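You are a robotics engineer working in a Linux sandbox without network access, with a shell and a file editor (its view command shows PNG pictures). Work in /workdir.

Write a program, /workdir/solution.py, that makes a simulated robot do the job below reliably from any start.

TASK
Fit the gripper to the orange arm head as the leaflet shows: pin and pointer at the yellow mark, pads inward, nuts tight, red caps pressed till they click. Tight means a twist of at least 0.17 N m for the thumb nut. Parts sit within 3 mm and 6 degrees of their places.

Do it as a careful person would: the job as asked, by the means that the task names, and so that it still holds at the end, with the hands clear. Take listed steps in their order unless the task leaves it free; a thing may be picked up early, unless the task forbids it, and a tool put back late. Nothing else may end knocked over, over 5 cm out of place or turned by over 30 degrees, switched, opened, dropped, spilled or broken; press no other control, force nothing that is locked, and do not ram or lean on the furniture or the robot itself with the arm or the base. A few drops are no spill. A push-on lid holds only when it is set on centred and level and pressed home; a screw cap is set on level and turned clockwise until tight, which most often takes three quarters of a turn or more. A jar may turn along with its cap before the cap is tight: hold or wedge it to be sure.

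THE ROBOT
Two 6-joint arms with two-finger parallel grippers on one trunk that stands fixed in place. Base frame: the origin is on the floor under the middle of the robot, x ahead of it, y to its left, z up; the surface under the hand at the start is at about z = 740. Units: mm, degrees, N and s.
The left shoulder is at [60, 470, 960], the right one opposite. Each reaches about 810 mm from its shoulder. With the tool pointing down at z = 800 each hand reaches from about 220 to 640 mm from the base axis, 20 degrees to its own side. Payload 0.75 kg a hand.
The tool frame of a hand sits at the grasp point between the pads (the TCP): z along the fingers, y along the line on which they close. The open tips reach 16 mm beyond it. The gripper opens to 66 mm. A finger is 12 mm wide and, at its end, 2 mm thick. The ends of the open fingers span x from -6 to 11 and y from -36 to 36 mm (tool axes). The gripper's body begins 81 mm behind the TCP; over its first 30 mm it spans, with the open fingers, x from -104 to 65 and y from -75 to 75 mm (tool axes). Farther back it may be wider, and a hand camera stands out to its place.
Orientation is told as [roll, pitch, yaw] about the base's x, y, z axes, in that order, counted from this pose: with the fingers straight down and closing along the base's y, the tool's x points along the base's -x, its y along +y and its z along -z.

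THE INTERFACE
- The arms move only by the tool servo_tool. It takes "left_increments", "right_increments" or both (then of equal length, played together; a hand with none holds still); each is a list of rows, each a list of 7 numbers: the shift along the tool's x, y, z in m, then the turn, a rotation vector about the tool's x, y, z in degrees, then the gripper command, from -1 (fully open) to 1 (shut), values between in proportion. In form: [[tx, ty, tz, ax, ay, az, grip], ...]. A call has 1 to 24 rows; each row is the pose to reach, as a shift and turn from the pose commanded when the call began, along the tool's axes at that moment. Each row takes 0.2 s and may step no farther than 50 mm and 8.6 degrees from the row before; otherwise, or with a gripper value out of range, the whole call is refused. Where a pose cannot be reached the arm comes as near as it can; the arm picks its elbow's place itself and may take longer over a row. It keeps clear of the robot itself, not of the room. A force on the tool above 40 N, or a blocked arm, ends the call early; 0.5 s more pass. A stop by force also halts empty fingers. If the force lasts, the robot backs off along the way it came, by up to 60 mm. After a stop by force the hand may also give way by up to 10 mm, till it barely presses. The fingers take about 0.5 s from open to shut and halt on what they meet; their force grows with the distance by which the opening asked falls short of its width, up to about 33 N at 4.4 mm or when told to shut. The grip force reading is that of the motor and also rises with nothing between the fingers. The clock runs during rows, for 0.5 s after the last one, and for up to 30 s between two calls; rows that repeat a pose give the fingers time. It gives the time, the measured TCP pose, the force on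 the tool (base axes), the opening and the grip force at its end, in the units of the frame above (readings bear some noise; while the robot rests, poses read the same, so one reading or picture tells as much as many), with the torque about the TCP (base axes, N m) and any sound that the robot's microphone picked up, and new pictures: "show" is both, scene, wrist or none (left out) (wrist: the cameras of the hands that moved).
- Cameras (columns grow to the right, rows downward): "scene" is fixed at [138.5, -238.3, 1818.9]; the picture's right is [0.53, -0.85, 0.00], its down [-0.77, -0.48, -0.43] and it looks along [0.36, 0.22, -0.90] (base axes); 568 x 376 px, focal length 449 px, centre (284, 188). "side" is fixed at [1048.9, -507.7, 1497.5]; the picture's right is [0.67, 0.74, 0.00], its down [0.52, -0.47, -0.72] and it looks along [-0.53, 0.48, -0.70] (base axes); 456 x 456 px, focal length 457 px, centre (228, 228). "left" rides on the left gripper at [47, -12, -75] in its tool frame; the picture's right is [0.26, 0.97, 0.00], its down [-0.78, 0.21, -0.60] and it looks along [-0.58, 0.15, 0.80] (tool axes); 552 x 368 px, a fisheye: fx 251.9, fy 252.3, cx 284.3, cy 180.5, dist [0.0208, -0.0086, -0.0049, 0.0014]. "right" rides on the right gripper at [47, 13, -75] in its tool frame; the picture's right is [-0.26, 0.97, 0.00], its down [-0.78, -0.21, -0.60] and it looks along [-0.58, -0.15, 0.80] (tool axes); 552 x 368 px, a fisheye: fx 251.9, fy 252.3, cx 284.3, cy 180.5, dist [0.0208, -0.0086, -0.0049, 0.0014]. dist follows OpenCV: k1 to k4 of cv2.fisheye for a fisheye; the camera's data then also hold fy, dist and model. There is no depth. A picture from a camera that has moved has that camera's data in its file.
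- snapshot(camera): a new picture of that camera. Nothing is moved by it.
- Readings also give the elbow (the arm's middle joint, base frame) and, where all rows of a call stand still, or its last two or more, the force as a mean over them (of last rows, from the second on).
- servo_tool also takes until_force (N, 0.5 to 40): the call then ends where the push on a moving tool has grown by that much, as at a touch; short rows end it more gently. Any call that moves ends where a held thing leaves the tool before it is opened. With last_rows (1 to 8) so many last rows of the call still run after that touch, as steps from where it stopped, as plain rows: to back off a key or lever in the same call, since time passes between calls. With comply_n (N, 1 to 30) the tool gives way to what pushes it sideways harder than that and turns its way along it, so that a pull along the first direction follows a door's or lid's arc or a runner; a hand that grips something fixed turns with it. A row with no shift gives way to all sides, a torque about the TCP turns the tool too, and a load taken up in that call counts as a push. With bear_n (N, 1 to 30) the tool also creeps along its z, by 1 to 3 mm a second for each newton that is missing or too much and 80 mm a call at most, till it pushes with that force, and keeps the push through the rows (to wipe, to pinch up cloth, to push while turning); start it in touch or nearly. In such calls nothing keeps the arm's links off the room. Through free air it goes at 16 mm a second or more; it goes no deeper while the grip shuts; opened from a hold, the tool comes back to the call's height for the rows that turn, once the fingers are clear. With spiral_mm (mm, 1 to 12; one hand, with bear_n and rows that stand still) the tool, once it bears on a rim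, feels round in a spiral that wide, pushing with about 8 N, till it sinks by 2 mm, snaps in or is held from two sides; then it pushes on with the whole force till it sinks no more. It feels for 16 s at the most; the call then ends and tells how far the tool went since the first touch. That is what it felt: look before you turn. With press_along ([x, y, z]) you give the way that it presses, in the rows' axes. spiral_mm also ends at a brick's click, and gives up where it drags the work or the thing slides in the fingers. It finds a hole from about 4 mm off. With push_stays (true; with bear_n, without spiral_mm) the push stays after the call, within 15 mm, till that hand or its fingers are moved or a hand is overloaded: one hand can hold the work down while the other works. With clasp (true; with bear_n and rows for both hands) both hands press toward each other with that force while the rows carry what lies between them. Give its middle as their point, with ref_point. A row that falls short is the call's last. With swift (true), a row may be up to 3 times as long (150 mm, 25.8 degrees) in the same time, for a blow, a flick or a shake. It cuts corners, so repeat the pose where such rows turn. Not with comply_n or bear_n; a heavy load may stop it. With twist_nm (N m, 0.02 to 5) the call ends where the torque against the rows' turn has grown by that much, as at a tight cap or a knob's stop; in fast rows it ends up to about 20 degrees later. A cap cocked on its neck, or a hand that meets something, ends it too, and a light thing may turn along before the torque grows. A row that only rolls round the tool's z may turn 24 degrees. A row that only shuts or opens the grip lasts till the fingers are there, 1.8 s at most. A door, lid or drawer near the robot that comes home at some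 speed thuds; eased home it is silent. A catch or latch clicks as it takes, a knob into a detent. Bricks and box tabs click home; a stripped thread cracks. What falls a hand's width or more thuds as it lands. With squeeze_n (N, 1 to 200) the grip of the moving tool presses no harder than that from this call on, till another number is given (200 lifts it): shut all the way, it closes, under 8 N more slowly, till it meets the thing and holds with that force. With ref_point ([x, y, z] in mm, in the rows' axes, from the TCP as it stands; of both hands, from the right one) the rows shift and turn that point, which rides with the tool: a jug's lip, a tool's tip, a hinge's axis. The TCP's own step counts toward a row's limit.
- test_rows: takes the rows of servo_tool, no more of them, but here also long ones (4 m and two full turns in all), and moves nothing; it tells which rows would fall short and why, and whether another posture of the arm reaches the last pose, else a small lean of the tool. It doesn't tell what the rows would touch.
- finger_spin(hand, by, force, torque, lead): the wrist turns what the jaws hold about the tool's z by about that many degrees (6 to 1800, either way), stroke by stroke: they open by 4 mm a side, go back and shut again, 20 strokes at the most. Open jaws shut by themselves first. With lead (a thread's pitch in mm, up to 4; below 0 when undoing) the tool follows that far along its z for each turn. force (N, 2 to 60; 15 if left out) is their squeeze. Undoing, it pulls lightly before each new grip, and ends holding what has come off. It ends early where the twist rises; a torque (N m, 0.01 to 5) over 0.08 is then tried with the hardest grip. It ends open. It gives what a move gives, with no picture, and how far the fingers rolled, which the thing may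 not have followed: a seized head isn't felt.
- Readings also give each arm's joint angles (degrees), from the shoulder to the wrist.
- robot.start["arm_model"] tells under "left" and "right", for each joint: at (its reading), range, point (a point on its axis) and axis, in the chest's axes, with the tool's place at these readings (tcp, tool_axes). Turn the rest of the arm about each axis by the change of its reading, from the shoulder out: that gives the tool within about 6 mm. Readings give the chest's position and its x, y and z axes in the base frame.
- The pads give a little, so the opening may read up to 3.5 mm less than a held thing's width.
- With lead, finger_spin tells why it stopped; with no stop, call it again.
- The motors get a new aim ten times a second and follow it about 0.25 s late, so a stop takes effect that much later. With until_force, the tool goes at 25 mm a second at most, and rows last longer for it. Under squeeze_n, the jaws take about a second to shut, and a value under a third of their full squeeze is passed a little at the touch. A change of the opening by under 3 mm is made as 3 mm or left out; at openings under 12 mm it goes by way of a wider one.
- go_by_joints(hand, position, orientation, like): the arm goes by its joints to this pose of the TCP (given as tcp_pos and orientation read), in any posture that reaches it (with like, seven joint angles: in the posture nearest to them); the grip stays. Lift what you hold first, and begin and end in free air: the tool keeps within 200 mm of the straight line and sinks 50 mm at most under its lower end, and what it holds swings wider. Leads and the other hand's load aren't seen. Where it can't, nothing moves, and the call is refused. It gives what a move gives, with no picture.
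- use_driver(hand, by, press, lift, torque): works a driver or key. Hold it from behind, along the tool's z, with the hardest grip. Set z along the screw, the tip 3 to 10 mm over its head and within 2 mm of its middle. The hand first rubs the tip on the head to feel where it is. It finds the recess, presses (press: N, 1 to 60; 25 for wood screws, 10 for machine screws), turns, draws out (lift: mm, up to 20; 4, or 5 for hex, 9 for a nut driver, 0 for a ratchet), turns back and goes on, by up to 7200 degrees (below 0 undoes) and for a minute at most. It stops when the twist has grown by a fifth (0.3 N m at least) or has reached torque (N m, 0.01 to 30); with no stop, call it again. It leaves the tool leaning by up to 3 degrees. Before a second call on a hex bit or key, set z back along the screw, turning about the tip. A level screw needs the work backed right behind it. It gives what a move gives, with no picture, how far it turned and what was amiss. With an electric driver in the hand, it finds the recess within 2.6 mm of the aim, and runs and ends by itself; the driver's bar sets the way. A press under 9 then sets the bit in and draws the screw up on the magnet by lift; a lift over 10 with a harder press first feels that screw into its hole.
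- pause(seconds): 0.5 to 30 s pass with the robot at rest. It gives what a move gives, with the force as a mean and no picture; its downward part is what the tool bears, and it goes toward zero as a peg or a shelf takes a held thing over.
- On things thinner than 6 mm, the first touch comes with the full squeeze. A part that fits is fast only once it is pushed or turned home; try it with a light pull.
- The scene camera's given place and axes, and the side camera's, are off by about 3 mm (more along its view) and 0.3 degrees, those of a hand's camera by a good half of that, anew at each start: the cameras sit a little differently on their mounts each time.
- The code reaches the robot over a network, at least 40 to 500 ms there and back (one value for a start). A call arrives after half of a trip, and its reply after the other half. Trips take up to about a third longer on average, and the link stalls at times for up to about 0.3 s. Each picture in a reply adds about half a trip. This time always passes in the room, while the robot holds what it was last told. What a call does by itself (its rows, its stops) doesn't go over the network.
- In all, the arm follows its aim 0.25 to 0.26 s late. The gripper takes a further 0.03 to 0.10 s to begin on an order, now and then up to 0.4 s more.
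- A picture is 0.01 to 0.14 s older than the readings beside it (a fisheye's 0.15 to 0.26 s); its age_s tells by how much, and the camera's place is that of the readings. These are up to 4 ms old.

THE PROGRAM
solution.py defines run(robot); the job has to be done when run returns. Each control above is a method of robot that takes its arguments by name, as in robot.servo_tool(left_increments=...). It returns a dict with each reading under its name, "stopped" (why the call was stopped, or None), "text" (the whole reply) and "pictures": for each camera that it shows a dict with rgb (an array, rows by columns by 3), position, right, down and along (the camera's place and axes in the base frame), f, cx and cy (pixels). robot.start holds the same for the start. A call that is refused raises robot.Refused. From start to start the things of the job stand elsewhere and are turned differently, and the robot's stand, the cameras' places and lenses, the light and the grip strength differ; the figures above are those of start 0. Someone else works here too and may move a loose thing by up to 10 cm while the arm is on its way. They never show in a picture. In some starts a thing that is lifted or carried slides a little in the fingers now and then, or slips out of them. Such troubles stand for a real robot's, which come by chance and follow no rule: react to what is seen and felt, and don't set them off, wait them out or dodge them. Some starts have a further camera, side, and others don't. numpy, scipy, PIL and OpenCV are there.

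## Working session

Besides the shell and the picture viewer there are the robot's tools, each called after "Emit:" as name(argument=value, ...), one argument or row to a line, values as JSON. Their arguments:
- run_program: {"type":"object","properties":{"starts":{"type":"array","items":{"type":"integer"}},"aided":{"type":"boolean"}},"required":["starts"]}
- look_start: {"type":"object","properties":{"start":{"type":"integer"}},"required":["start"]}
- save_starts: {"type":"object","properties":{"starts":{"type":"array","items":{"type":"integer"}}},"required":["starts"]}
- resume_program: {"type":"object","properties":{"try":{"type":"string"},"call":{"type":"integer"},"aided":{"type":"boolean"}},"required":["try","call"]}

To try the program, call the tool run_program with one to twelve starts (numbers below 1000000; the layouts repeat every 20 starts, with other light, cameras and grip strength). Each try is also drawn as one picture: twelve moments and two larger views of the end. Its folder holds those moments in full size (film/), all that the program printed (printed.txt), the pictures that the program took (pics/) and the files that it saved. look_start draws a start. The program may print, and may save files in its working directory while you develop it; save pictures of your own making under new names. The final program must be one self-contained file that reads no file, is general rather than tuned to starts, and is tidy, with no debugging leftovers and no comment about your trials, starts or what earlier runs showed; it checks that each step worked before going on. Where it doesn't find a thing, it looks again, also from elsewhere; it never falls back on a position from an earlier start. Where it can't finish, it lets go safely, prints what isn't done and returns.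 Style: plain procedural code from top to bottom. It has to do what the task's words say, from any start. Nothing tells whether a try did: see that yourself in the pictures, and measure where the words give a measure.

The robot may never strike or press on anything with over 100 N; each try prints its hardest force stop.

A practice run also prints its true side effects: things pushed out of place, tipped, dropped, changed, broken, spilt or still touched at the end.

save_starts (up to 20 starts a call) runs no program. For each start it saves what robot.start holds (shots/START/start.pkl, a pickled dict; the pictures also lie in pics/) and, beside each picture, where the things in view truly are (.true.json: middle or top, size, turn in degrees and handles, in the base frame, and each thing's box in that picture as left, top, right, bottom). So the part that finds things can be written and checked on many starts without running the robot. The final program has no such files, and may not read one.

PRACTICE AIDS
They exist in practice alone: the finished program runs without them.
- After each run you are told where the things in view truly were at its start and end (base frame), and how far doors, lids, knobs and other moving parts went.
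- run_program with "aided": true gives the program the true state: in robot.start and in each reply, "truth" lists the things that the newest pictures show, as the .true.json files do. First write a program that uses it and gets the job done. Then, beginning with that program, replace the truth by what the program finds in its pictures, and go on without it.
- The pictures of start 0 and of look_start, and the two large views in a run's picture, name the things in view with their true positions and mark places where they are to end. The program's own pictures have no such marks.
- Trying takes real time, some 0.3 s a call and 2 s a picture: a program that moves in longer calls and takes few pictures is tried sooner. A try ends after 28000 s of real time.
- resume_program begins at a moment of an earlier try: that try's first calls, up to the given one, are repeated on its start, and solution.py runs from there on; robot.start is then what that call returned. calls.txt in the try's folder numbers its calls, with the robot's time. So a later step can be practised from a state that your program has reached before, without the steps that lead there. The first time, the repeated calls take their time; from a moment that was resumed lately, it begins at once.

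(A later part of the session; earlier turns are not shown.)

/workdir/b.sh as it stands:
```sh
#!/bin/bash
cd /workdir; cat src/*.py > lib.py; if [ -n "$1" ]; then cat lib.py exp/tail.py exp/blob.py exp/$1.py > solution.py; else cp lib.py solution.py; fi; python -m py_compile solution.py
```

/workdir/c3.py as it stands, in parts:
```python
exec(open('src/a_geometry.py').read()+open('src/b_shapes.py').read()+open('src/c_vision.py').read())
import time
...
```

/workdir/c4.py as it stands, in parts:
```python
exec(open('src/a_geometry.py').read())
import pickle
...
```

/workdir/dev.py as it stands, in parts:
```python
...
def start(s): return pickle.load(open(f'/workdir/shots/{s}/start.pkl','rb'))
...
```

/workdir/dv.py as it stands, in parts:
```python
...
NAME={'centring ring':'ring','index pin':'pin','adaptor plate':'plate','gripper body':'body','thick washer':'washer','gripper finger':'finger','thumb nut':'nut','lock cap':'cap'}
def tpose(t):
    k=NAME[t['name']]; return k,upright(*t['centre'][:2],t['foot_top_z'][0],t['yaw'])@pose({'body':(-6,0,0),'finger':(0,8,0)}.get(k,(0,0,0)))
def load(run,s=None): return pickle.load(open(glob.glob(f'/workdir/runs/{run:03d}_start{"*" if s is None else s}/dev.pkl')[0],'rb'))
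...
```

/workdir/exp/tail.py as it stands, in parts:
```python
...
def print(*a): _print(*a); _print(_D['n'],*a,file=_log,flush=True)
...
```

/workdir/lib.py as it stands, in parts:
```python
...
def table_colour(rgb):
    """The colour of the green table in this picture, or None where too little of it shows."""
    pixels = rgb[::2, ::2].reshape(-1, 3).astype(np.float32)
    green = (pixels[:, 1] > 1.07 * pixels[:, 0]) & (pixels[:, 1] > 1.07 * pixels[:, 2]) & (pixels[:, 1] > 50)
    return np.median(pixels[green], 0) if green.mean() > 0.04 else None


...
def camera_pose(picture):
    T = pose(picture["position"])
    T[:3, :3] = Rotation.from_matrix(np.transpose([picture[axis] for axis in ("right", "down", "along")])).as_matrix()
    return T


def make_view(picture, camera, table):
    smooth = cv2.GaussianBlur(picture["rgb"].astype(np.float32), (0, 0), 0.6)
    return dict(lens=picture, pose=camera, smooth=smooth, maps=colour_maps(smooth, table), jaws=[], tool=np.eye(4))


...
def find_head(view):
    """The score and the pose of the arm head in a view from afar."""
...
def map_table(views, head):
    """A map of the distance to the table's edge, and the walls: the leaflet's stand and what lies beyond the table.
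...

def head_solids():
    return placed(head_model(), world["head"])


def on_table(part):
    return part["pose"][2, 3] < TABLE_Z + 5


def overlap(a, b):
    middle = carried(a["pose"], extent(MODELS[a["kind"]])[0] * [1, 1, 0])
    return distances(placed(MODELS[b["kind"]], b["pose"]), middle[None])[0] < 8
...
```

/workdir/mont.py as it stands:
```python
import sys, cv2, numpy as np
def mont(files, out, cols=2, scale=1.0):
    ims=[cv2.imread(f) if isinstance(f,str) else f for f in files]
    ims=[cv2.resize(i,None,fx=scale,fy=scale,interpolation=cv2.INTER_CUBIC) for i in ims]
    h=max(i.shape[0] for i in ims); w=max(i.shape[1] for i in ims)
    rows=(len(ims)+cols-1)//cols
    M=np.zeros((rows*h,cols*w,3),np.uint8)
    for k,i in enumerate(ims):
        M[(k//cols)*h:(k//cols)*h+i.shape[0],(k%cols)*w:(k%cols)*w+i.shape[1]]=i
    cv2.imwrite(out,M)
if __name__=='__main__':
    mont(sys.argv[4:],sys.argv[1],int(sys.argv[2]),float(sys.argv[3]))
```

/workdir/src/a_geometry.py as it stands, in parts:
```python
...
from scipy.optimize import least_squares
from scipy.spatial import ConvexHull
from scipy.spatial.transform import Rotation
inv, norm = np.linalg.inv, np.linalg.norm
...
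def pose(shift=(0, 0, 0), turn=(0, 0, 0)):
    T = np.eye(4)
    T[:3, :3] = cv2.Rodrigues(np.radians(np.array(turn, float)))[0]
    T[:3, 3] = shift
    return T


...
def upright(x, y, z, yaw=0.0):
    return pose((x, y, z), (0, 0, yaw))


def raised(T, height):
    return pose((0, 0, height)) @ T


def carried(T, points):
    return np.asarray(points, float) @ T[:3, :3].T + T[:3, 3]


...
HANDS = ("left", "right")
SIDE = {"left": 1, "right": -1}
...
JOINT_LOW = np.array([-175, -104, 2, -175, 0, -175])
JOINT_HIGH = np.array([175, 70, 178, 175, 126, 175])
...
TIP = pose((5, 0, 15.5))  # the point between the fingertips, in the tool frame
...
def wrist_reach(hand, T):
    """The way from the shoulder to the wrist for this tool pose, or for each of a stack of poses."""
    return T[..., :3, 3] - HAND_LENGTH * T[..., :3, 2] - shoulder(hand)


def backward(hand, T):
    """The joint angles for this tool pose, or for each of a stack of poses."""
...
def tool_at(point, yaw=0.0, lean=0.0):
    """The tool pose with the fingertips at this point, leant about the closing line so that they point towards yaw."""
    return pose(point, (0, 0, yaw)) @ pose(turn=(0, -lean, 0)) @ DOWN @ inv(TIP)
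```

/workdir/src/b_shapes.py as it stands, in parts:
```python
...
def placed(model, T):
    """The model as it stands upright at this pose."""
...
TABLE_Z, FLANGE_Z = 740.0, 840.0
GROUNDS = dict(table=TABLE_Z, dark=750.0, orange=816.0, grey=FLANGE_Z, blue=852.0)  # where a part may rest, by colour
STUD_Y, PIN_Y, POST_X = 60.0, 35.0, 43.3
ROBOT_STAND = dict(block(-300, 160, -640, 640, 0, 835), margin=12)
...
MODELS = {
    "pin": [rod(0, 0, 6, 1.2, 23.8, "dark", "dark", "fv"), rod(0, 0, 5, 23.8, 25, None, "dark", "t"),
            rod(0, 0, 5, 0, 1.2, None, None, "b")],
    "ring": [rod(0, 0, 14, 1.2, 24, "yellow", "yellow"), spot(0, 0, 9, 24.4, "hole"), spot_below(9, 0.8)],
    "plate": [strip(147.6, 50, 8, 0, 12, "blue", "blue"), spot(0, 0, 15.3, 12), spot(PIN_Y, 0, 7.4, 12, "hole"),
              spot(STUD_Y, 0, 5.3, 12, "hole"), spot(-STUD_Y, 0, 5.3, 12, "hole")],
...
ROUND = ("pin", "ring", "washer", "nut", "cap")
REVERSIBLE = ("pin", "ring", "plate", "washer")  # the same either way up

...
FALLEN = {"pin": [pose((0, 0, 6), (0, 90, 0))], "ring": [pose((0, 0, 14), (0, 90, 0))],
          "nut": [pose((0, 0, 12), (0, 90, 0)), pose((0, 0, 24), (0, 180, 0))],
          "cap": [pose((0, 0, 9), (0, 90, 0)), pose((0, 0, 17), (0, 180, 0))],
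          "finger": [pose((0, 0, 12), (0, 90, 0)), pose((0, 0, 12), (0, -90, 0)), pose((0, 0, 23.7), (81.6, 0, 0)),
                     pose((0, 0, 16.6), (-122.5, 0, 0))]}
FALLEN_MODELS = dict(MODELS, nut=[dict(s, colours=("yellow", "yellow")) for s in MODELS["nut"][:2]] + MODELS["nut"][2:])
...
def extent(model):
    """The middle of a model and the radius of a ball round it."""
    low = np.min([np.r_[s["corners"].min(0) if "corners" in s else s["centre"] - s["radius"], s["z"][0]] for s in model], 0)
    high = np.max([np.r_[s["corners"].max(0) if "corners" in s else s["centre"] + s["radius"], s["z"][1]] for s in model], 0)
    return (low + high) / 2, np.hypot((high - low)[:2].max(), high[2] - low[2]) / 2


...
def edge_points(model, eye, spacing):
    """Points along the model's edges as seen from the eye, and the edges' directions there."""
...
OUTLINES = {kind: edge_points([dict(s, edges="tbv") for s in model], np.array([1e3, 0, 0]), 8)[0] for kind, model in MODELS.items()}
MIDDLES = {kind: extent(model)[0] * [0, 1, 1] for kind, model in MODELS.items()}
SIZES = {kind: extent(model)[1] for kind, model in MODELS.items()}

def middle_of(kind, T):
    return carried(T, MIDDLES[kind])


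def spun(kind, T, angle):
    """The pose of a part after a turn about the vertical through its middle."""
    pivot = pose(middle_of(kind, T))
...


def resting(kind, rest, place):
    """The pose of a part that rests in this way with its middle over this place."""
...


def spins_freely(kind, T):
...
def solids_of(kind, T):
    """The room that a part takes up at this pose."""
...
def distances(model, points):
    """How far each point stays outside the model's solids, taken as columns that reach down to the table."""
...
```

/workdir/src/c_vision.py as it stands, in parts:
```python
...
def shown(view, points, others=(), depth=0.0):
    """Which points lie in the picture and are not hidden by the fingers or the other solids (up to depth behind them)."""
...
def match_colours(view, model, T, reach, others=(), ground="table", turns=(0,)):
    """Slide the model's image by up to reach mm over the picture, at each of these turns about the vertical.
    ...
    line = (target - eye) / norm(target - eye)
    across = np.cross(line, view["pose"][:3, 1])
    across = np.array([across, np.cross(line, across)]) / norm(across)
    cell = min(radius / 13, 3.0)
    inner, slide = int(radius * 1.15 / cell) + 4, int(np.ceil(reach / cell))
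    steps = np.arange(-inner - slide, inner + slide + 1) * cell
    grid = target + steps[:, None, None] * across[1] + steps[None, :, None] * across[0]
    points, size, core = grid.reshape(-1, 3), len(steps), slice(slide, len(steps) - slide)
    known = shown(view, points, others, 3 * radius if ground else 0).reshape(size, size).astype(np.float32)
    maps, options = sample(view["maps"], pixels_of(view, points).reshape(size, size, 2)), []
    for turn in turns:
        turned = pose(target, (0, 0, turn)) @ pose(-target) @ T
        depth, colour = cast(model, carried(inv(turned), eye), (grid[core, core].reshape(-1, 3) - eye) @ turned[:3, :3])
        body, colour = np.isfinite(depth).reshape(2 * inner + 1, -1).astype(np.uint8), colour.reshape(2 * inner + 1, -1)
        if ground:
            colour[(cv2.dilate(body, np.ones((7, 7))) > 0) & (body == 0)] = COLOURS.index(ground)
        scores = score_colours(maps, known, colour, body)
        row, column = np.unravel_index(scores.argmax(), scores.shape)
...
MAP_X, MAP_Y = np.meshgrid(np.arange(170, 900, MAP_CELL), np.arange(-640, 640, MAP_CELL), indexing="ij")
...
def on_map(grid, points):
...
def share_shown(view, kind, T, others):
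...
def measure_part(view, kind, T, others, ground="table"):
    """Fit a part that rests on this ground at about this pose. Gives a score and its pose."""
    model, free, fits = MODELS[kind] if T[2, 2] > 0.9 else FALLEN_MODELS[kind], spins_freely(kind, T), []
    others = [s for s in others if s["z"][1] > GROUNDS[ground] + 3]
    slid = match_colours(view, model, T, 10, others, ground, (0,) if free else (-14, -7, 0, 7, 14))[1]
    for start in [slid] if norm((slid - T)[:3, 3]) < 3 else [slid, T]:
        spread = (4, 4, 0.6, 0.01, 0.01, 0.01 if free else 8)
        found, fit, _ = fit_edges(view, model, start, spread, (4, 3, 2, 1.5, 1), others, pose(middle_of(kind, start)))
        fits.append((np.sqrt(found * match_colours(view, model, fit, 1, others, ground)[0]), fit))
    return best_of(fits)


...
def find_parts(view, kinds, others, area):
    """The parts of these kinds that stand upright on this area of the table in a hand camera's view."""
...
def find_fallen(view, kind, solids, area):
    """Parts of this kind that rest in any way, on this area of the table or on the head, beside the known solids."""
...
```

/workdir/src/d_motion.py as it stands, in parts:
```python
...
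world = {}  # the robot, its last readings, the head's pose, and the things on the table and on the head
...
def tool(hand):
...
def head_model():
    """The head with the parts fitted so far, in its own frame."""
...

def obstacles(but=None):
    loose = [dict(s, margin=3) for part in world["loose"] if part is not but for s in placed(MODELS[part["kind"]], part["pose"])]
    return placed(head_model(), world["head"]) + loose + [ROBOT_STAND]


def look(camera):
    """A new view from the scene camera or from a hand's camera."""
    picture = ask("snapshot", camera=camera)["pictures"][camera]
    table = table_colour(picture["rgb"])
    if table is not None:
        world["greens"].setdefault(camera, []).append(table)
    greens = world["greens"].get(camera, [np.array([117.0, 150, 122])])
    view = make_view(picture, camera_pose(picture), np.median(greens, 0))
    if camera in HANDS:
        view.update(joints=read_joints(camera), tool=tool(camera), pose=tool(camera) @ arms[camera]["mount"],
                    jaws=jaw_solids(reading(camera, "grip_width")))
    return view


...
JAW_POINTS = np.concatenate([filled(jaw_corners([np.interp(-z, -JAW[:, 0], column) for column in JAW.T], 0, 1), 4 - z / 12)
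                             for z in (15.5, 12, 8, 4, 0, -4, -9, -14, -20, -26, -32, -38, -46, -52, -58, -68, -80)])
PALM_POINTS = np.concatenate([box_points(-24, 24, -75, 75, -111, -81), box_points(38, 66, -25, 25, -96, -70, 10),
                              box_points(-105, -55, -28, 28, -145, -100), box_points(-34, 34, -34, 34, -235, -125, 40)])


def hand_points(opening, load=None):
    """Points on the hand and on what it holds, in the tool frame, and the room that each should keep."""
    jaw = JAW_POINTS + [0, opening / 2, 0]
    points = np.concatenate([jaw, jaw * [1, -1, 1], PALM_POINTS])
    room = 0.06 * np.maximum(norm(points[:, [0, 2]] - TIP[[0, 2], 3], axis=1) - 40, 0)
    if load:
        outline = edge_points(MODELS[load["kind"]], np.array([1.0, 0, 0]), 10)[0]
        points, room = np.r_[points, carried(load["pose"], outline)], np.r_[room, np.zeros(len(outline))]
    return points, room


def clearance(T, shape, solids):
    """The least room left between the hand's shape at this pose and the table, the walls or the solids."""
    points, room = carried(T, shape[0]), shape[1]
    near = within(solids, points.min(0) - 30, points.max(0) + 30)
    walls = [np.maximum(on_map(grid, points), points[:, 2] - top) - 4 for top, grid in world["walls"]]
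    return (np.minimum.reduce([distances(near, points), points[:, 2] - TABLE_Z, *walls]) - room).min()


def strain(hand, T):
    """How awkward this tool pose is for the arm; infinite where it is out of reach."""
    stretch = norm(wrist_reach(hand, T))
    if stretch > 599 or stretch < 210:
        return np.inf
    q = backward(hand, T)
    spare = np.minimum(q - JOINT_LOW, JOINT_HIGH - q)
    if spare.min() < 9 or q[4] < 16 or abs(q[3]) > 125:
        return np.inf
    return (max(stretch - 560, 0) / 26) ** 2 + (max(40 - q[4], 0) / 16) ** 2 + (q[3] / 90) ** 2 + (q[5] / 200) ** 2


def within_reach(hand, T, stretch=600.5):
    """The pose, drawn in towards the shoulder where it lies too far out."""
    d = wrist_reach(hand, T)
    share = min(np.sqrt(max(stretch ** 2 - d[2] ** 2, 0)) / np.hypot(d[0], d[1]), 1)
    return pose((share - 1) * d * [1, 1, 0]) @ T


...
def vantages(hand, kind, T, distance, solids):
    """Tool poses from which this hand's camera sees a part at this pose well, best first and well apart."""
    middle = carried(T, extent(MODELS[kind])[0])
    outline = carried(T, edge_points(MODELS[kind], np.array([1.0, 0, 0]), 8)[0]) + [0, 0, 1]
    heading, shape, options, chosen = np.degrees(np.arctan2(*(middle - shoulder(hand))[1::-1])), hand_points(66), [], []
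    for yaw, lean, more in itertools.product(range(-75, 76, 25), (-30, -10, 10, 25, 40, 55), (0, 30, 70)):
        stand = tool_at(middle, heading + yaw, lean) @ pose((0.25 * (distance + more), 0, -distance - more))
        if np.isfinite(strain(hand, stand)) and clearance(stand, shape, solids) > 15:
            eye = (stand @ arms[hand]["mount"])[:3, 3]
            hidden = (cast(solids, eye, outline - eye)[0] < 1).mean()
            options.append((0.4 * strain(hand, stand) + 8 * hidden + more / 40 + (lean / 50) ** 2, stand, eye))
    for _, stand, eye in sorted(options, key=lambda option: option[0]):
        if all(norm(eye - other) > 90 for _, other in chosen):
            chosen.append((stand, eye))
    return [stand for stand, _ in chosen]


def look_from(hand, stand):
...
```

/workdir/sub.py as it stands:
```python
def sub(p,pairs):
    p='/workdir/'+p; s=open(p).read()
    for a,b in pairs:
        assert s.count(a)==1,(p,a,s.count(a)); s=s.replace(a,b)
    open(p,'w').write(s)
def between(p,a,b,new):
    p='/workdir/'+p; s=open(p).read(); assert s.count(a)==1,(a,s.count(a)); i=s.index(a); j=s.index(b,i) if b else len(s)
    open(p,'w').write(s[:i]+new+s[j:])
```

```bash
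cd /workdir && cat > src/e_plan.py <<'E'
# ---------------------------------------------------------------- keeping track of the loose parts
# A loose part has a kind, a pose, and the ground that it rests on (None: it is stuck in its seat).

# The steps of the leaflet: each part and its seat on the head.
STEPS = [("pin", upright(0, -PIN_Y, -14.5)), ("ring", upright(0, 0, -13.5)), ("plate", upright(0, 0, 0, -90)),
         ("body", upright(0, 0, 12, -90)), ("washer", upright(0, -STUD_Y, 20)), ("washer", upright(0, STUD_Y, 20)),
         ("nut", upright(0, -STUD_Y, 29)), ("nut", upright(0, STUD_Y, 29)),
         ("finger", upright(POST_X, 0, 59.5, -90)), ("finger", upright(-POST_X, 0, 59.5, 90)),
         ("cap", upright(POST_X, 0, 71.7)), ("cap", upright(-POST_X, 0, 71.7))]


def kinds_left():
    return [kind for kind, _ in STEPS[len(world["fitted"]):]]


def known(kind):
    return [part for part in world["loose"] if part["kind"] == kind]


def missing(kind):
    return kinds_left().count(kind) - len(known(kind))


def overlap(a, b):
    return distances(solids_of(b["kind"], b["pose"]), middle_of(a["kind"], a["pose"])[None] * [1, 1, 0])[0] < 8


def note_parts(view):
    """Bring the list of loose parts up to date with this view."""
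    head, eye, kinds = head_solids(), view["pose"][:3, 3], sorted(set(kinds_left()))
    area = (world["walls"][0][1] > 6) & (world["table"] > 4) & (np.hypot(MAP_X - eye[0], MAP_Y - eye[1]) < 450)
    parts = find_parts(view, kinds, head, area)
    for kind in world["fallen"].intersection(kinds):
        parts += find_fallen(view, kind, obstacles(*known(kind)), area)
    for part in world["loose"]:
        kind, T, ground = part["kind"], part["pose"], part["ground"]
        if not ground or norm(T[:3, 3] - eye) > 420 or share_shown(view, kind, T, obstacles(part)) < 0.7:
            parts.append(dict(part, fresh=not ground))
        elif match_colours(view, model_of(kind, T), T, 12, head, ground)[0] > 0.45:
            parts.append(dict(part, fresh=True, sure=0.8 * part["sure"]))
    world["loose"] = kept = []
    for part in sorted(parts, key=lambda part: -part["sure"]):
        if missing(part["kind"]) and part["sure"] > 0.25 and not any(overlap(part, p) or overlap(p, part) for p in kept):
            kept.append(part)


def overview(hand, variant):
    """Views of the table on this hand's side, from places that differ with the variant."""
    y, yaw = ((250, 0), (130, -25), (370, 15), (60, -50))[variant % 4]
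    views = []
    for x, lean in ((260, 0), (390, 0), (500, 5)):
        T = within_reach(hand, tool_at((x - 15 * (variant % 3), y * SIDE[hand], 985), yaw * SIDE[hand], lean), 590)
        if np.isfinite(strain(hand, T)):
            views.append(look_from(hand, T))
    return views


def search(kind, count, rounds):
    """Look over the table, from ever new places, till so many parts of this kind are known."""
    for attempt in range(rounds):
        if len(known(kind)) >= count:
            return
        if attempt == 2:
            world["fallen"].add(kind)
        world["searches"] += 1
        for view in overview(HANDS[world["searches"] % 2], world["searches"] // 2):
            note_parts(view)


def recover(hand, kind):
    """Look for a part that has dropped: below the hand, then round the head, then all over the table."""
    world["fallen"].add(kind)
    below = upright(*(tool(hand) @ TIP)[:2, 3], TABLE_Z)
    places = [world["head"]] if distances(head_solids(), below[None, :3, 3])[0] < 0 else [below, world["head"]]
    for place in places:
        for stand in vantages(hand, kind, place, 130, obstacles())[:3]:
            if missing(kind):
                note_parts(look_from(hand, stand))
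    search(kind, kinds_left().count(kind), 4)


# ---------------------------------------------------------------- choosing a hand and a grip
# The flange lies at the edge of the arms' reach, so the tool mostly has to lean. A part that no hand can both take and
# fit is first set down in a better place, and one that has fallen over is stood up by the same means.

# Where the fingertips go on each part: x, y, the height from above and from below, the tool's turns, the part's width,
# and how far the tool may lean against the part's upright.
HOLDS = {"pin": [(0, 0, 15.3, 9.7, (0,), 12, 90)], "ring": [(0, 0, 14.8, 9.2, (0,), 28, 90)],
         "plate": [(0, 0, 2, 2, (0, 180), 50, 54)],
         "body": [(0, 0, 20, 20, (90, 270), 40, 54), (29, 0, 1.5, 1.5, (0, 180), 32, 54), (-29, 0, 1.5, 1.5, (0, 180), 32, 54)],
         "washer": [(0, 0, 1.5, 1.5, (0,), 22, 54)], "nut": [(0, 0, 11, 22, (0,), 24, 180)],
         "finger": [(0, -19.6, 33, 33, (90, 270), 24, 180), (0, -21.6, 35, 45, (0, 180), 12.7, 90)],
         "cap": [(0, 0, 6, 13, (0,), 18, 180)]}
MOST_LEAN = dict.fromkeys(MODELS, 55) | dict(finger=91, cap=91)  # a cap behind its finger is only reached from the side

# How far above its seat each part first meets what takes it.
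DEPTH = dict(pin=14.5, ring=13.5, plate=37, body=25, washer=17, nut=8, finger=21, cap=9.5)
HOVER = 7.0
FIRST_TURN = 40  # a nut is turned this far before the fingers first let go of it


def grasps(kind):
    """All ways to hold a part, each with the tool's pose in the part's frame."""
    ways = []
    for x, y, low, high, yaws, width, most in HOLDS[kind]:
        for yaw, lean in itertools.product(yaws, range(-min(most, 174), most + 1, 6)):
            height = np.interp(abs(lean), (0, 50, 130, 180), (low, low + 3.8, high - 3.8, high))
            beyond = 4 * np.sign(lean) * (55 < abs(lean) < 125)
            ways.append(dict(tool=upright(x, y, height, yaw) @ tool_at((beyond, 0, 0), 0, lean), width=width, lean=lean,
                             effort=abs(x) / 10))
    return ways


def symmetries(kind):
    """The turns about its own axes that leave a part as it is."""
    turns = [pose(turn=(0, 0, turn)) for turn in (range(0, 360, 5) if kind in ROUND else (0,))]
    flip = pose(2 * MIDDLES[kind], (0, 180, 0))
    return np.array(turns + [T @ flip for T in turns if kind in REVERSIBLE])


GRASPS, SYMMETRIES = ({kind: table(kind) for kind in MODELS} for table in (grasps, symmetries))


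def gap(grasp, ground):
    """How far the fingers open round a part that rests on this ground, or in its seat."""
    return min(grasp["width"] + (16 if ground == "table" else 11 if ground else 7 if grasp["lean"] < 55 else 2.5), 66)


def stands_at(hand, kind, place, ways):
    """For each of these grasps: the tool poses that hold a part at this place, and how awkward each is for the arm."""
    T = place["pose"]
    stands = (T @ SYMMETRIES[kind]) @ np.array([grasp["tool"] for grasp in ways])[:, None]
    lean = np.degrees(np.arctan2(-stands[..., 2, 0], -stands[..., 2, 2]))
    fine = (abs(stands[..., 2, 1]) < 0.07) & (abs(lean) < MOST_LEAN[kind])
    fine[fine] = (stands[fine][:, 2] @ HAND_CORNERS.T).min(1) > TABLE_Z
    if place["ground"]:
        onward, weight, blind = pose((0, 0, 40)), 0.5, 0
    else:
        onward = T @ pose((0, 0, DEPTH[kind] + HOVER), (0, 0, -FIRST_TURN * (kind == "nut"))) @ inv(T)
        weight, blind = 1, (np.minimum(lean[fine], 0) / 20) ** 2
    costs = np.full(fine.shape, np.inf)
    costs[fine] = weight * (strain(hand, stands[fine]) + strain(hand, onward @ stands[fine])) + (lean[fine] / 45) ** 2 + blind
    return stands, costs


def best_stand(hand, kind, place, grasp, solids):
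    """The cost of holding a part at this place with this grasp, clear of the solids, and the tool's best pose for that."""
    (stands,), (costs,) = stands_at(hand, kind, place, [grasp])
    shape, best = hand_points([gap(grasp, place["ground"]), grasp["width"] - 3]), (np.inf, None)
    for i in np.argsort(costs):
        if costs[i] >= best[0] - 0.05:
            break
        room = clearance(raised(stands[i], 6), shape, solids)
        cost = costs[i] + (max(6 - room, 0) / 2) ** 2
        if cost < best[0] and room > 0.2 and clearance(stands[i], shape, solids) > 0.2:
            best = (cost, stands[i])
    return best


def free_places(kind, rests, solids):
    """Places near the table's middle, and for a cap on the flange, where this part would rest clear of the others."""
    spots = np.array([(x, y, TABLE_Z) for x in range(270, 560, 20) for y in range(-400, 401, 20)], float)
    room = np.minimum.reduce([distances(solids, spots), on_map(world["walls"][0][1], spots), on_map(world["table"], spots) - 15])
    rank, chosen = np.hypot(spots[:, 0] - 330, spots[:, 1]) - 3 * np.minimum(room - SIZES[kind], 45), []
    for spot in spots[[i for i in np.argsort(rank) if room[i] > 0.85 * SIZES[kind] + 8]]:
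        if len(chosen) < 12 and all(norm(spot - other) > 70 for other in chosen):
            chosen.append(spot)
    places = [dict(pose=spun(kind, resting(kind, rest, spot), turn), ground="table")
              for spot in chosen for rest in rests for turn in ((0,) if spins_freely(kind, rest) else range(0, 360, 30))]
    if kind == "cap":
        places += [dict(pose=world["head"] @ upright(a * x, b * y, 0), ground="grey")
                   for a, b in itertools.product((1, -1), (1, -1)) for x, y in ((49, 44), (40, 52))]
    return places


def plan(part, seat):
    """The first move of the cheapest chain of moves that takes this part to its seat; its cost is infinite if there is none.

    The chain runs through a graph of places and of ways to hold the part. Its links are checked for room when first used.
    """
    kind, solids = part["kind"], obstacles(part)
    rests = [np.eye(4)] + (FALLEN[kind] if part["pose"][2, 2] < 0.9 else [])
    places = [part, dict(pose=world["head"] @ seat, ground=None)] + free_places(kind, rests, solids)
    ways, count, stands = list(itertools.product(HANDS, GRASPS[kind])), len(places), {}
    extra = np.add.outer([1 + world["detours"] + (place["pose"][2, 2] < 0.9) for place in places], [g["effort"] for _, g in ways])
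    extra[0] += [sum(2 * np.exp(-((grasp["lean"] - lean) / 10) ** 2) for used, lean in world["tried"] if used == hand) for hand, grasp in ways]
    costs = extra + [np.concatenate([stands_at(hand, kind, place, GRASPS[kind])[1].min(1) for hand in HANDS]) for place in places]
    rows, columns = np.nonzero(np.isfinite(costs))
    graph = csr_matrix((costs[rows, columns], (rows, count + columns)), (count + len(ways),) * 2)
    while True:
        totals, following = dijkstra(graph, directed=False, indices=1, return_predecessors=True)
        if not np.isfinite(totals[0]):
            return dict(cost=np.inf, hand=HANDS[int(part["pose"][1, 3] < 0)])
        chain = [0]
        while chain[-1] != 1:
            chain.append(following[chain[-1]])
        fresh = [(place, way - count) for place, way in map(sorted, zip(chain, chain[1:])) if (place, way - count) not in stands]
        if not fresh:
            way, target = chain[1] - count, chain[2]
            return dict(cost=totals[0], hand=ways[way][0], grasp=ways[way][1], start=stands[0, way], end=stands[target, way],
                        ground=places[target]["ground"])
        for place, way in fresh:
            cost, stands[place, way] = best_stand(ways[way][0], kind, places[place], ways[way][1], solids)
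            graph[place, count + way] = cost + extra[place, way]


E
python - <<'E'
from sub import *
sub('src/a_geometry.py',[('from scipy.spatial import ConvexHull','from scipy.sparse import csr_matrix\nfrom scipy.sparse.csgraph import dijkstra\nfrom scipy.spatial import ConvexHull')])
sub('src/b_shapes.py',[('REVERSIBLE = ("pin", "ring", "plate", "washer")','REVERSIBLE = ("pin", "ring")'),
('def middle_of(kind, T):','''def model_of(kind, T):
    return MODELS[kind] if T[2, 2] > 0.9 else FALLEN_MODELS[kind]


def middle_of(kind, T):''')])
sub('src/c_vision.py',[('MODELS[kind] if T[2, 2] > 0.9 else FALLEN_MODELS[kind], spins','model_of(kind, T), spins'),
('''    others = [s for s in others if s["z"][1] > GROUNDS[ground] + 3]
    slid''','''    slid'''),
('''    known = shown(view, points, others, 3 * radius if ground else 0).reshape(size, size).astype(np.float32)
''','''    others = [s for s in others if not ground or s["z"][1] > GROUNDS[ground] + 3]
    known = shown(view, points, others, 3 * radius if ground else 0).reshape(size, size).astype(np.float32)
''')])
between('src/d_motion.py','def obstacles(','def look(','''def head_solids():
    return [] if world["head"] is None else placed(head_model(), world["head"])


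def obstacles(*but):
    parts = [part for part in world["loose"] if not any(part is other for other in but)]
    return head_solids() + [dict(s, margin=3) for part in parts for s in solids_of(part["kind"], part["pose"])] + [ROBOT_STAND]


''')
between('src/d_motion.py','def hand_points(','def clearance(','''def hand_points(openings, load=None):
    """Points on the hand at one or more openings and on what it holds, in the tool frame, and the room that each should keep."""
    jaw = np.concatenate([JAW_POINTS + [0, opening / 2, 0] for opening in np.atleast_1d(openings)])
    points = np.concatenate([jaw, jaw * [1, -1, 1], PALM_POINTS])
    room = 0.06 * np.maximum(norm(points[:, [0, 2]] - TIP[[0, 2], 3], axis=1) - 40, 0)
    outline = carried(load["pose"], OUTLINES[load["kind"]]) if load else np.zeros((0, 3))
    return np.r_[points, outline], np.r_[room, np.zeros(len(outline))]


''')
sub('src/d_motion.py',[('''-235, -125, 40)])
''','''-235, -125, 40)])
HAND_CORNERS = np.array([[0.6, 0, 15.5, 1], [9.9, 0, 15.5, 1], [68, 0, -67, 1], [-109, 0, -95, 1]])  # lowest when it leans
''')])
between('src/d_motion.py','def strain(','def within_reach(','''def strain(hand, T):
    """How awkward this tool pose, or each of a stack of poses, is for the arm; infinite where it is out of reach."""
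    stretch, q = norm(wrist_reach(hand, T), axis=-1), backward(hand, T)
    roll, bend, spin = q.T[3:]
    fine = (210 < stretch) & (stretch < 599) & (np.minimum(q - JOINT_LOW, JOINT_HIGH - q).min(-1) > 9) & (bend > 16) & (abs(roll) < 125)
    cost = (np.maximum(stretch - 560, 0) / 26) ** 2 + (np.maximum(40 - bend, 0) / 16) ** 2 + (roll / 90) ** 2 + (spin / 200) ** 2
    return np.where(fine, cost, np.inf)


''')
sub('src/d_motion.py',[('''    middle = carried(T, extent(MODELS[kind])[0])
    outline = carried(T, edge_points(MODELS[kind], np.array([1.0, 0, 0]), 8)[0]) + [0, 0, 1]
''','''    middle, outline = middle_of(kind, T), carried(T, OUTLINES[kind]) + [0, 0, 1]
''')])
E
grep -n "arccos(np.minimum" src/a_geometry.py; ls *.pkl; cat p2.py | head -40
```

```text
108:    bend = np.arccos(np.minimum((x * x + y * y + z * z - UPPER_ARM ** 2 - FOREARM ** 2) / (2 * UPPER_ARM * FOREARM), 1))
drops.pkl
head.pkl
headposes.pkl
heads.pkl
inhand.pkl
from dv import *
D=load(13,0); state(D); far=np.full(MAP_X.shape,999.,np.float32); world['walls']=[(820,far)]; world['loose']=[]
for xy in [(490,20),(440,70),(490,-30),(490,120),(490,70),(540,-30),(540,-80)]:
    world['head']=upright(*xy,840); world['fitted']=STEPS[:10]; so=obstacles(); print(xy)
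    for g in grasps('cap'):
        if g['lean']<50: continue
        sh=[np.concatenate(b) for b in zip(hand_points(g['free']),hand_points(g['width']-2))]
        out=[]
        for h in HANDS:
            c,T=best_stand(h,'cap',g,world['head']@STEPS[10][1],16,sh,so)
            out.append('%s %.1f'%(h,c)+(' yaw %.0f cl %.1f q%s'%(np.degrees(np.arctan2(T[1,2],T[0,2])),clearance(T,sh,so),backward(h,T).round()) if T is not None else ''))
        print('  ',g['lean'],*out)
```

```bash
cd /workdir && sed -i 's/extra = np.add.outer(\[1 + world/extra = np.add.outer([2 + world/' src/e_plan.py && ./b.sh && ls shots/0 shots/0/pics; cat > p3.py <<'E'
from dv import *
import json, multiprocessing as mp
def setup(s):
    st=pickle.load(open(f'shots/{s}/start.pkl','rb')); ts={}
    for f in glob.glob(f'shots/{s}/pics/*.true.json'):
        j=json.load(open(f)); j=j if isinstance(j,list) else j.get('things',j)
        for t in j: ts[(t['name'],tuple(t['centre']))]=t
    parts=[dict(zip(('kind','pose'),tpose(t)),ground='table',sure=1) for t in ts.values() if t['name'] in NAME]
    p=st['pictures']['scene']; v=make_view(p,camera_pose(p),table_colour(p['rgb'])); h=find_head(v)[1]
    world.update(head=upright(round(h[0,3]/10)*10,round(h[1,3]/10)*10,840),fitted=[],loose=parts,tried=[],detours=0)
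    world['table'],world['walls']=map_table([v],head_solids())
    D=glob.glob('runs/02[0-3]_start*'); D=[d for d in D if int(d.split('start')[1])%20==s]
    if D:
        w,a=pickle.loads(zlib.decompress(pickle.load(open(D[-1]+'/dev.pkl','rb'))['states'][0][1])); world['table'],world['walls']=w['table'],w['walls']
        for p in w['loose']:
            if missing(p['kind']) and not any(norm(p['pose'][:2,3]-q['pose'][:2,3])<25 for q in parts): parts.append(dict(p,ground='table'))
    return bool(D)
def wl(T): return np.degrees(np.arctan2(-T[2,0],-T[2,2]))
def simulate(kind,seat,only=None):
    out=''; world['detours']=0
    for k in range(6):
        part,m=min(((p,plan(p,seat)) for p in ([only] if only else known(kind))),key=lambda o:o[1]['cost'])
        if not np.isfinite(m['cost']): out+=' IMPOSSIBLE'; break
        out+=' %s%d/%d'%(m['hand'][0],wl(m['start']),wl(m['end']))+('(%.0f)'%m['cost'] if k==0 else '')
        if not m['ground']: break
        part.update(pose=m['end']@inv(m['grasp']['tool']),ground=m['ground']); world['detours']+=1; only=part
        if m['ground']=='grey': out+='F'
    world['loose']=[p for p in world['loose'] if p is not part]
    return out
def job(s):
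    real=setup(s); t0=time.process_time(); out=[]
    for kind,seat in STEPS:
        out.append(kind[:2]+(simulate(kind,seat) if known(kind) else ' ?')); world['fitted'].append((kind,seat))
    return '%2d%s %s %.0fs '%(s,' ' if real else '*',world['head'][:2,3],time.process_time()-t0)+' | '.join(out)
if __name__=='__main__':
    with mp.Pool(2) as p:
        for l in p.imap(job,list(map(int,sys.argv[1:])) or range(20)): print(l,flush=True)
E
export OMP_NUM_THREADS=1; time python p3.py
```

```text
shots/0:
pics
start.pkl

shots/0/pics:
000_left.json
000_left.png
000_left.true.json
000_right.json
000_right.png
000_right.true.json
000_scene.json
000_scene.png
000_scene.true.json
000_side.json
000_side.png
000_side.true.json
 0  [490.  20.] 9s pi l30/30(5) | ri l18/18(5) | pl l30/30(6) | bo l30/30(11) l30/30 | wa r18/18(5) | wa r0/0(8) l12/12 | nu r18/18(5) | nu r42/42(8) | fi r54/54(10) | fi r18/18(10) l29/30 | ca r-29/-29(28)F l72/72 | ca r30/30(6)multiprocessing.pool.RemoteTraceback: 
"""
Traceback (most recent call last):
  File "/workdir/p3.py", line 31, in job
    real=setup(s); t0=time.process_time(); out=[]
  File "/workdir/p3.py", line 14, in setup
    w,a=pickle.loads(zlib.decompress(pickle.load(open(D[-1]+'/dev.pkl','rb'))['states'][0][1])); world['table'],world['walls']=w['table'],w['walls']
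                                     ~~~~~~~~~~~~~~~~~~~~~~~~~~~~~~~~~~~~~~~~~~~~~~~~~~^^^
IndexError: list index out of range
"""

The above exception was the direct cause of the following exception:

Traceback (most recent call last):
  File "/workdir/p3.py", line 37, in <module>
    for l in p.imap(job,list(map(int,sys.argv[1:])) or range(20)): print(l,flush=True)
             ~~~~~~^^^^^^^^^^^^^^^^^^^^^^^^^^^^^^^^^^^^^^^^^^^^^^
IndexError: list index out of range

real	0m10.735s
user	0m20.111s
sys	0m0.440s
```

```bash
cd /workdir && python - <<'E'
from sub import *
sub('p3.py',[("""D=[d for d in D if int(d.split('start')[1])%20==s]""","""D=[d for d in sorted(D) if int(d.split('start')[1])%20==s and glob.glob(d+'/dev.pkl') and pickle.load(open(d+'/dev.pkl','rb'))['states']]""")])
E
export OMP_NUM_THREADS=1; time python p3.py
```

```text
 0  [490.  20.] 10s pi l30/30(5) | ri l18/18(5) | pl l30/30(6) | bo l30/30(11) l30/30 | wa r18/18(5) | wa r0/0(8) l12/12 | nu r18/18(5) | nu r42/42(8) | fi r54/54(10) | fi r18/18(10) l29/30 | ca r-29/-29(28)F l72/72 | ca r30/30(6)
 1  [500.  20.] 6s pi l30/30(5) | ri l24/24(5) | pl l-23/-23(8) | bo l24/24(11) | wa r18/18(5) | wa l12/12(4) | nu r24/24(5) | nu r0/0(8) l12/12 | fi l42/42(8) | fi r6/6(10) l30/30 | ca IMPOSSIBLE | ca r30/30(6)
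 2  [500.  20.] 6s pi l30/30(5) | ri l24/24(5) | pl l24/24(7) | bo l30/30(18) l30/30 | wa r18/18(5) | wa r0/0(8) l12/12 | nu r24/24(5) | nu r-5/-5(8) l18/18 | fi r54/54(9) | fi r42/42(7) | ca IMPOSSIBLE | ca r30/30(6)
 3  [440.  70.] 7s pi l12/12(5) | ri l24/24(5) | pl l6/6(5) | bo l6/6(5) | wa r18/18(4) | wa l-5/-5(4) | nu r18/18(5) | nu r0/0(8) l0/0 | fi r48/48(8) | fi r24/24(10) l6/6 | ca r18/18(19)F l54/54 | ca r30/30(6)
 4  [490.  20.] 9s pi l30/30(5) | ri l18/18(5) | pl l-5/-5(10) l30/30 | bo l18/18(11) l30/30 | wa r18/18(5) | wa l12/12(4) | nu r18/18(5) | nu r42/42(8) | fi r54/54(10) | fi r18/18(10) l30/30 | ca r30/30(27)F l72/72 | ca r30/30(6)
 5  [440.  70.] 7s pi l12/12(4) | ri l0/0(4) | pl l6/6(4) | bo IMPOSSIBLE | wa l18/18(4) | wa r0/0(8) l0/0 | nu l18/18(5) | nu r0/0(8) l0/0 | fi l24/24(5) | fi r36/36(7) | ca r18/18(19)F l54/54 | ca r30/30(6)
 6  [480.  30.] 8s pi l24/24(5) | ri l18/18(4) | pl l24/24(5) | bo l-17/-17(10) l24/24 | wa r18/18(5) | wa r-29/-29(10) l12/12 | nu r18/18(5) | nu l24/24(5) | fi r48/48(9) | fi r36/36(7) | ca r12/12(25)F l78/78 | ca r42/42(8)
 7  [490. -30.] 10s pi l36/36(6) | ri r24/24(5) | pl l42/42(8) | bo l48/48(9) | wa r12/12(4) | wa r-5/-5(9) l18/18 | nu r12/12(4) | nu r36/36(6) | fi r42/42(7) | fi r30/30(6) | ca r12/12(26)F r78/78 | ca r18/18(5)
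 8  [500.  20.] 5s pi l30/30(5) | ri l24/24(5) | pl l30/30(8) | bo l30/30(6) | wa r18/18(5) | wa l36/36(6) | nu r24/24(5) | nu r0/0(8) l12/12 | fi r54/54(9) | fi l30/30(6) | ca IMPOSSIBLE | ca r30/30(6)
 9  [490.  20.] 9s pi l30/30(5) | ri l18/18(5) | pl l-23/-23(7) | bo l18/18(11) | wa r18/18(5) | wa r-5/-5(8) l12/12 | nu r18/18(5) | nu r0/0(8) l12/12 | fi r12/12(11) l42/42 | fi r42/42(8) | ca r30/30(27)F l72/72 | ca r30/30(6)
10  [490.  10.] 15s pi l30/30(5) | ri l24/24(5) | pl l30/30(6) | bo l-23/-23(18) l36/36 | wa r18/18(5) | wa r-5/-5(8) l12/12 | nu r18/18(4) | nu r42/42(8) | fi r42/42(9) | fi r42/42(7) | ca r0/0(31) l12/12F l84/84 | ca r24/24(6)
11  [490. 120.] 6s pi l12/12(4) | ri l6/6(4) | pl l6/6(5) | bo l6/6(4) | wa r36/36(6) | wa r0/0(8) l0/0 | nu l30/30(5) | nu r0/0(8) l0/0 | fi l24/24(5) | fi IMPOSSIBLE | ca r30/30(21)F l66/66 | ca r48/48(8)
12  [490.  60.] 6s pi l18/18(5) | ri l12/12(4) | pl l12/12(7) | bo l18/18(5) | wa r24/24(5) | wa r0/0(8) l6/6 | nu l30/30(5) | nu r6/6(8) l6/6 | fi l30/30(6) | fi r48/48(8) | ca r18/18(24)F l78/78 | ca r36/36(6)
13  [530. -40.] 5s pi r24/24(6) | ri r24/24(5) | pl l0/0(14) l54/54 | bo l48/48(14) | wa r18/18(5) | wa IMPOSSIBLE | nu r18/18(5) | nu r36/36(7) | fi r54/54(9) | fi r12/12(11) r36/36 | ca IMPOSSIBLE | ca r30/30(6)
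14  [490.  80.] 6s pi l18/18(5) | ri l12/12(5) | pl l12/12(5) | bo l18/18(5) | wa r30/30(5) | wa r-29/-29(10) l0/0 | nu r30/30(6) | nu l36/36(6) | fi r0/0(9) l24/24 | fi r6/6(9) l18/18 | ca r24/24(22)F l78/78 | ca r42/42(7)
15* [490.  30.] 9s pi l24/24(5) | ri l18/18(4) | pl l24/24(6) | bo l6/6(16) l30/30 | wa r18/18(5) | wa r0/0(8) l12/12 | nu r24/24(5) | nu r0/0(8) l12/12 | fi r54/54(9) | fi r12/12(10) l30/30 | ca r30/30(26)F l78/78 | ca r30/30(6)
16* [430.  70.] 8s pi l6/6(4) | ri IMPOSSIBLE | pl l-41/-41(11) l6/6 | bo IMPOSSIBLE | wa r18/18(4) | wa l18/18(4) | nu r18/18(5) | nu l36/36(6) | fi r48/48(8) | fi r36/36(6) | ca r18/18(18)F l48/48 | ca r30/30(6)
17  [490.  30.] 9s pi l24/24(5) | ri l18/18(5) | pl l24/24(6) | bo l-23/-23(17) l30/30 | wa r18/18(5) | wa l12/12(4) | nu r24/24(5) | nu l24/24(5) | fi r54/54(9) | fi r42/42(7) | ca r-29/-29(26)F l78/78 | ca r30/30(6)
18  [530. -80.] 9s pi r24/24(5) | ri r18/18(4) | pl IMPOSSIBLE | bo IMPOSSIBLE | wa r12/12(4) | wa r30/30(8) | nu r12/12(4) | nu r30/30(6) | fi r36/36(6) | fi r30/30(6) | ca IMPOSSIBLE | ca r18/18(5)
19* [490.  30.] 9s pi l24/24(5) | ri l18/18(4) | pl l0/0(10) l24/24 | bo l24/24(6) | wa r18/18(5) | wa r0/0(8) l12/12 | nu r24/24(5) | nu r0/0(8) l12/12 | fi r0/0(11) l36/36 | fi r18/18(10) l30/30 | ca r30/30(26)F l78/78 | ca r30/30(6)
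real	1m37.770s
user	3m4.203s
sys	0m3.202s
```

```bash
cd /workdir && python - <<'E'
from sub import *
sub('p3.py',[("upright(round(h[0,3]/10)*10,round(h[1,3]/10)*10,840)","upright(*{3:(440,70),5:(440,70),16:(440,70),7:(490,-30),11:(490,120),12:(490,70),14:(490,70),13:(540,-30),18:(540,-80)}.get(s,(490,20)),840)")])
E
export OMP_NUM_THREADS=1; time python p3.py | grep IMPOSS; cat > p4.py <<'E'
from p3 import *
setup(0); world['loose']=[]; far=np.full(MAP_X.shape,999.,np.float32); world['walls']=[(820,far)]
for xy in [(490,20),(493,20),(440,70),(490,-30),(490,120),(490,70),(540,-30),(540,-80)]:
    world['head']=upright(*xy,840); world['fitted']=STEPS[:10]; so=obstacles(); print(xy)
    for g in GRASPS['cap']:
        if not 40<g['lean']<95: continue
        out=[]
        for h in HANDS:
            c,T=best_stand(h,'cap',dict(pose=world['head']@STEPS[10][1],ground=None),g,so)
            if T is not None: out.append('%s %.1f'%(h,c)+(' yaw %.0f cl %.1f str %.0f q%s'%(np.degrees(np.arctan2(T[1,2],T[0,2])),clearance(T,hand_points(20.5),so),norm(wrist_reach(h,T)),backward(h,T).round())))
        if out: print('  ',g['lean'],*out)
E
python p4.py
```

```text
 5  [440.  70.] 7s pi l12/12(4) | ri l0/0(4) | pl l6/6(4) | bo IMPOSSIBLE | wa l18/18(4) | wa r0/0(8) l0/0 | nu l18/18(5) | nu r0/0(8) l0/0 | fi l24/24(5) | fi r36/36(7) | ca r18/18(19)F l54/54 | ca r30/30(6)
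11  [490. 120.] 5s pi l12/12(4) | ri l6/6(4) | pl l6/6(5) | bo l6/6(4) | wa r36/36(6) | wa r0/0(8) l0/0 | nu l30/30(5) | nu r0/0(8) l0/0 | fi l24/24(5) | fi IMPOSSIBLE | ca r30/30(21)F l66/66 | ca r48/48(8)
13  [540. -30.] 5s pi r36/36(7) | ri r30/30(5) | pl IMPOSSIBLE | bo l48/48(15) | wa r18/18(5) | wa IMPOSSIBLE | nu r18/18(5) | nu r42/42(7) | fi r54/54(10) | fi r6/6(11) r42/42 | ca IMPOSSIBLE | ca r30/30(6)
16* [440.  70.] 7s pi l12/12(4) | ri IMPOSSIBLE | pl l-41/-41(11) l6/6 | bo IMPOSSIBLE | wa l18/18(4) | wa l6/6(4) | nu r18/18(5) | nu l36/36(6) | fi r48/48(8) | fi r36/36(7) | ca r18/18(19)F l48/48 | ca r30/30(6)
18  [540. -80.] 7s pi r30/30(6) | ri r18/18(4) | pl IMPOSSIBLE | bo IMPOSSIBLE | wa r12/12(4) | wa r36/36(9) | nu r12/12(4) | nu r36/36(6) | fi r36/36(7) | fi r30/30(6) | ca IMPOSSIBLE | ca r18/18(5)
(490, 20)
   72 left 13.9 yaw -105 cl 0.5 str 586 q[ 26.  61.  41.  74.  76. -98.]
   84 left 13.0 yaw -100 cl 0.8 str 565 q[  26.   59.   54.   90.   73. -112.]
(493, 20)
   84 left 13.1 yaw -100 cl 0.8 str 568 q[  25.   60.   52.   90.   73. -111.]
(440, 70)
   42 left 10.9 yaw -125 cl 2.8 str 592 q[ 29.  55.  36.  42.  93. -94.]
   48 left 9.2 yaw -125 cl 3.9 str 591 q[ 28.  55.  37.  48.  94. -96.]
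   54 left 8.1 yaw -120 cl 3.6 str 575 q[  26.   51.   48.   54.   87. -100.]
   60 left 7.7 yaw -120 cl 2.0 str 573 q[  25.   53.   49.   60.   88. -102.]
   66 left 7.5 yaw -115 cl 2.2 str 555 q[  24.   50.   58.   67.   83. -107.]
   72 left 7.7 yaw -115 cl 2.4 str 554 q[  23.   52.   59.   73.   85. -110.]
   78 left 8.1 yaw -115 cl 2.6 str 553 q[  23.   54.   59.   78.   87. -113.]
   84 left 8.5 yaw -115 cl 2.8 str 553 q[  22.   56.   59.   83.   90. -116.] right 13.3 yaw 100 cl 0.8 str 568 q[  36.   60.   52.   94.   64. -111.]
   90 left 8.9 yaw -115 cl 2.6 str 554 q[  22.   59.   59.   89.   93. -118.]
(490, -30)
   72 right 13.3 yaw 105 cl 0.5 str 581 q[  25.   59.   44.   74.   76. -100.]
   78 right 11.9 yaw 105 cl 1.3 str 579 q[  25.   61.   45.   81.   78. -104.]
   84 right 12.9 yaw 100 cl 0.8 str 561 q[  25.   58.   56.   90.   74. -113.]
   90 right 13.4 yaw 100 cl 0.9 str 561 q[  24.   60.   55.   96.   77. -117.]
(490, 120)
   54 left 12.1 yaw -115 cl 2.4 str 587 q[ 20.  55.  40.  54.  91. -98.]
   60 left 10.3 yaw -115 cl 1.4 str 585 q[  19.   57.   41.   59.   91. -100.]
   66 left 9.2 yaw -115 cl 2.2 str 584 q[  18.   58.   42.   65.   92. -102.]
   72 left 9.3 yaw -115 cl 2.4 str 584 q[  17.   60.   42.   71.   94. -104.]
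   78 left 8.8 yaw -110 cl 2.2 str 566 q[  16.   57.   53.   77.   90. -110.]
   84 left 8.8 yaw -110 cl 2.6 str 566 q[  16.   59.   53.   83.   92. -113.]
   90 left 11.0 yaw -105 cl 1.9 str 549 q[  15.   57.   61.   90.   90. -119.]
(490, 70)
   60 left 13.0 yaw -110 cl 0.5 str 587 q[ 23.  57.  40.  60.  83. -95.]
   66 left 11.7 yaw -110 cl 1.1 str 584 q[ 22.  58.  42.  67.  84. -98.]
   72 left 10.8 yaw -110 cl 1.6 str 583 q[  21.   60.   43.   73.   85. -102.]
   78 left 10.9 yaw -105 cl 1.3 str 564 q[  21.   56.   54.   81.   80. -109.]
   84 left 10.8 yaw -105 cl 1.6 str 563 q[  21.   59.   54.   87.   83. -112.]
   90 left 13.3 yaw -100 cl 0.9 str 546 q[  21.   57.   63.   95.   81. -120.]
(540, -30)
(540, -80)
real	1m40.605s
user	3m4.777s
sys	0m3.197s
```

```bash
cd /workdir && python - <<'E'
import pickle
st=pickle.load(open('shots/0/start.pkl','rb'))
m=st['arm_model']['left']
print(m.keys() if isinstance(m,dict) else m)
for j in m['joints']: print(j['at'],j['range'])
E
grep -n JOINT_HIGH src_022/a_geometry.py; grep -h "short\]" runs/0[12]*/log.txt | cut -c1-160 | sed 's/^ *[0-9]* *//' | sed 's/[0-9.]\+/N/g' | sort | uniq -c | sort -rn | head; grep -h "==== cap" runs/0*_start{13,73,53,58,18}/log.txt
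```

```text
dict_keys(['at', 'range', 'point', 'axis', 'slides', 'tcp', 'tool_axes'])
61:JOINT_HIGH = np.array([175, 75, 178, 175, 126, 175])
      4 [short] n: row N (row N: the arm can't take that pose from this posture; short by N mm and N degrees)Traceback (most recent call last):
  File "<stdin>", line 5, in <module>
KeyError: 'joints'
grep: runs/0*_start13/log.txt: No such file or directory
grep: runs/0*_start18/log.txt: No such file or directory
```

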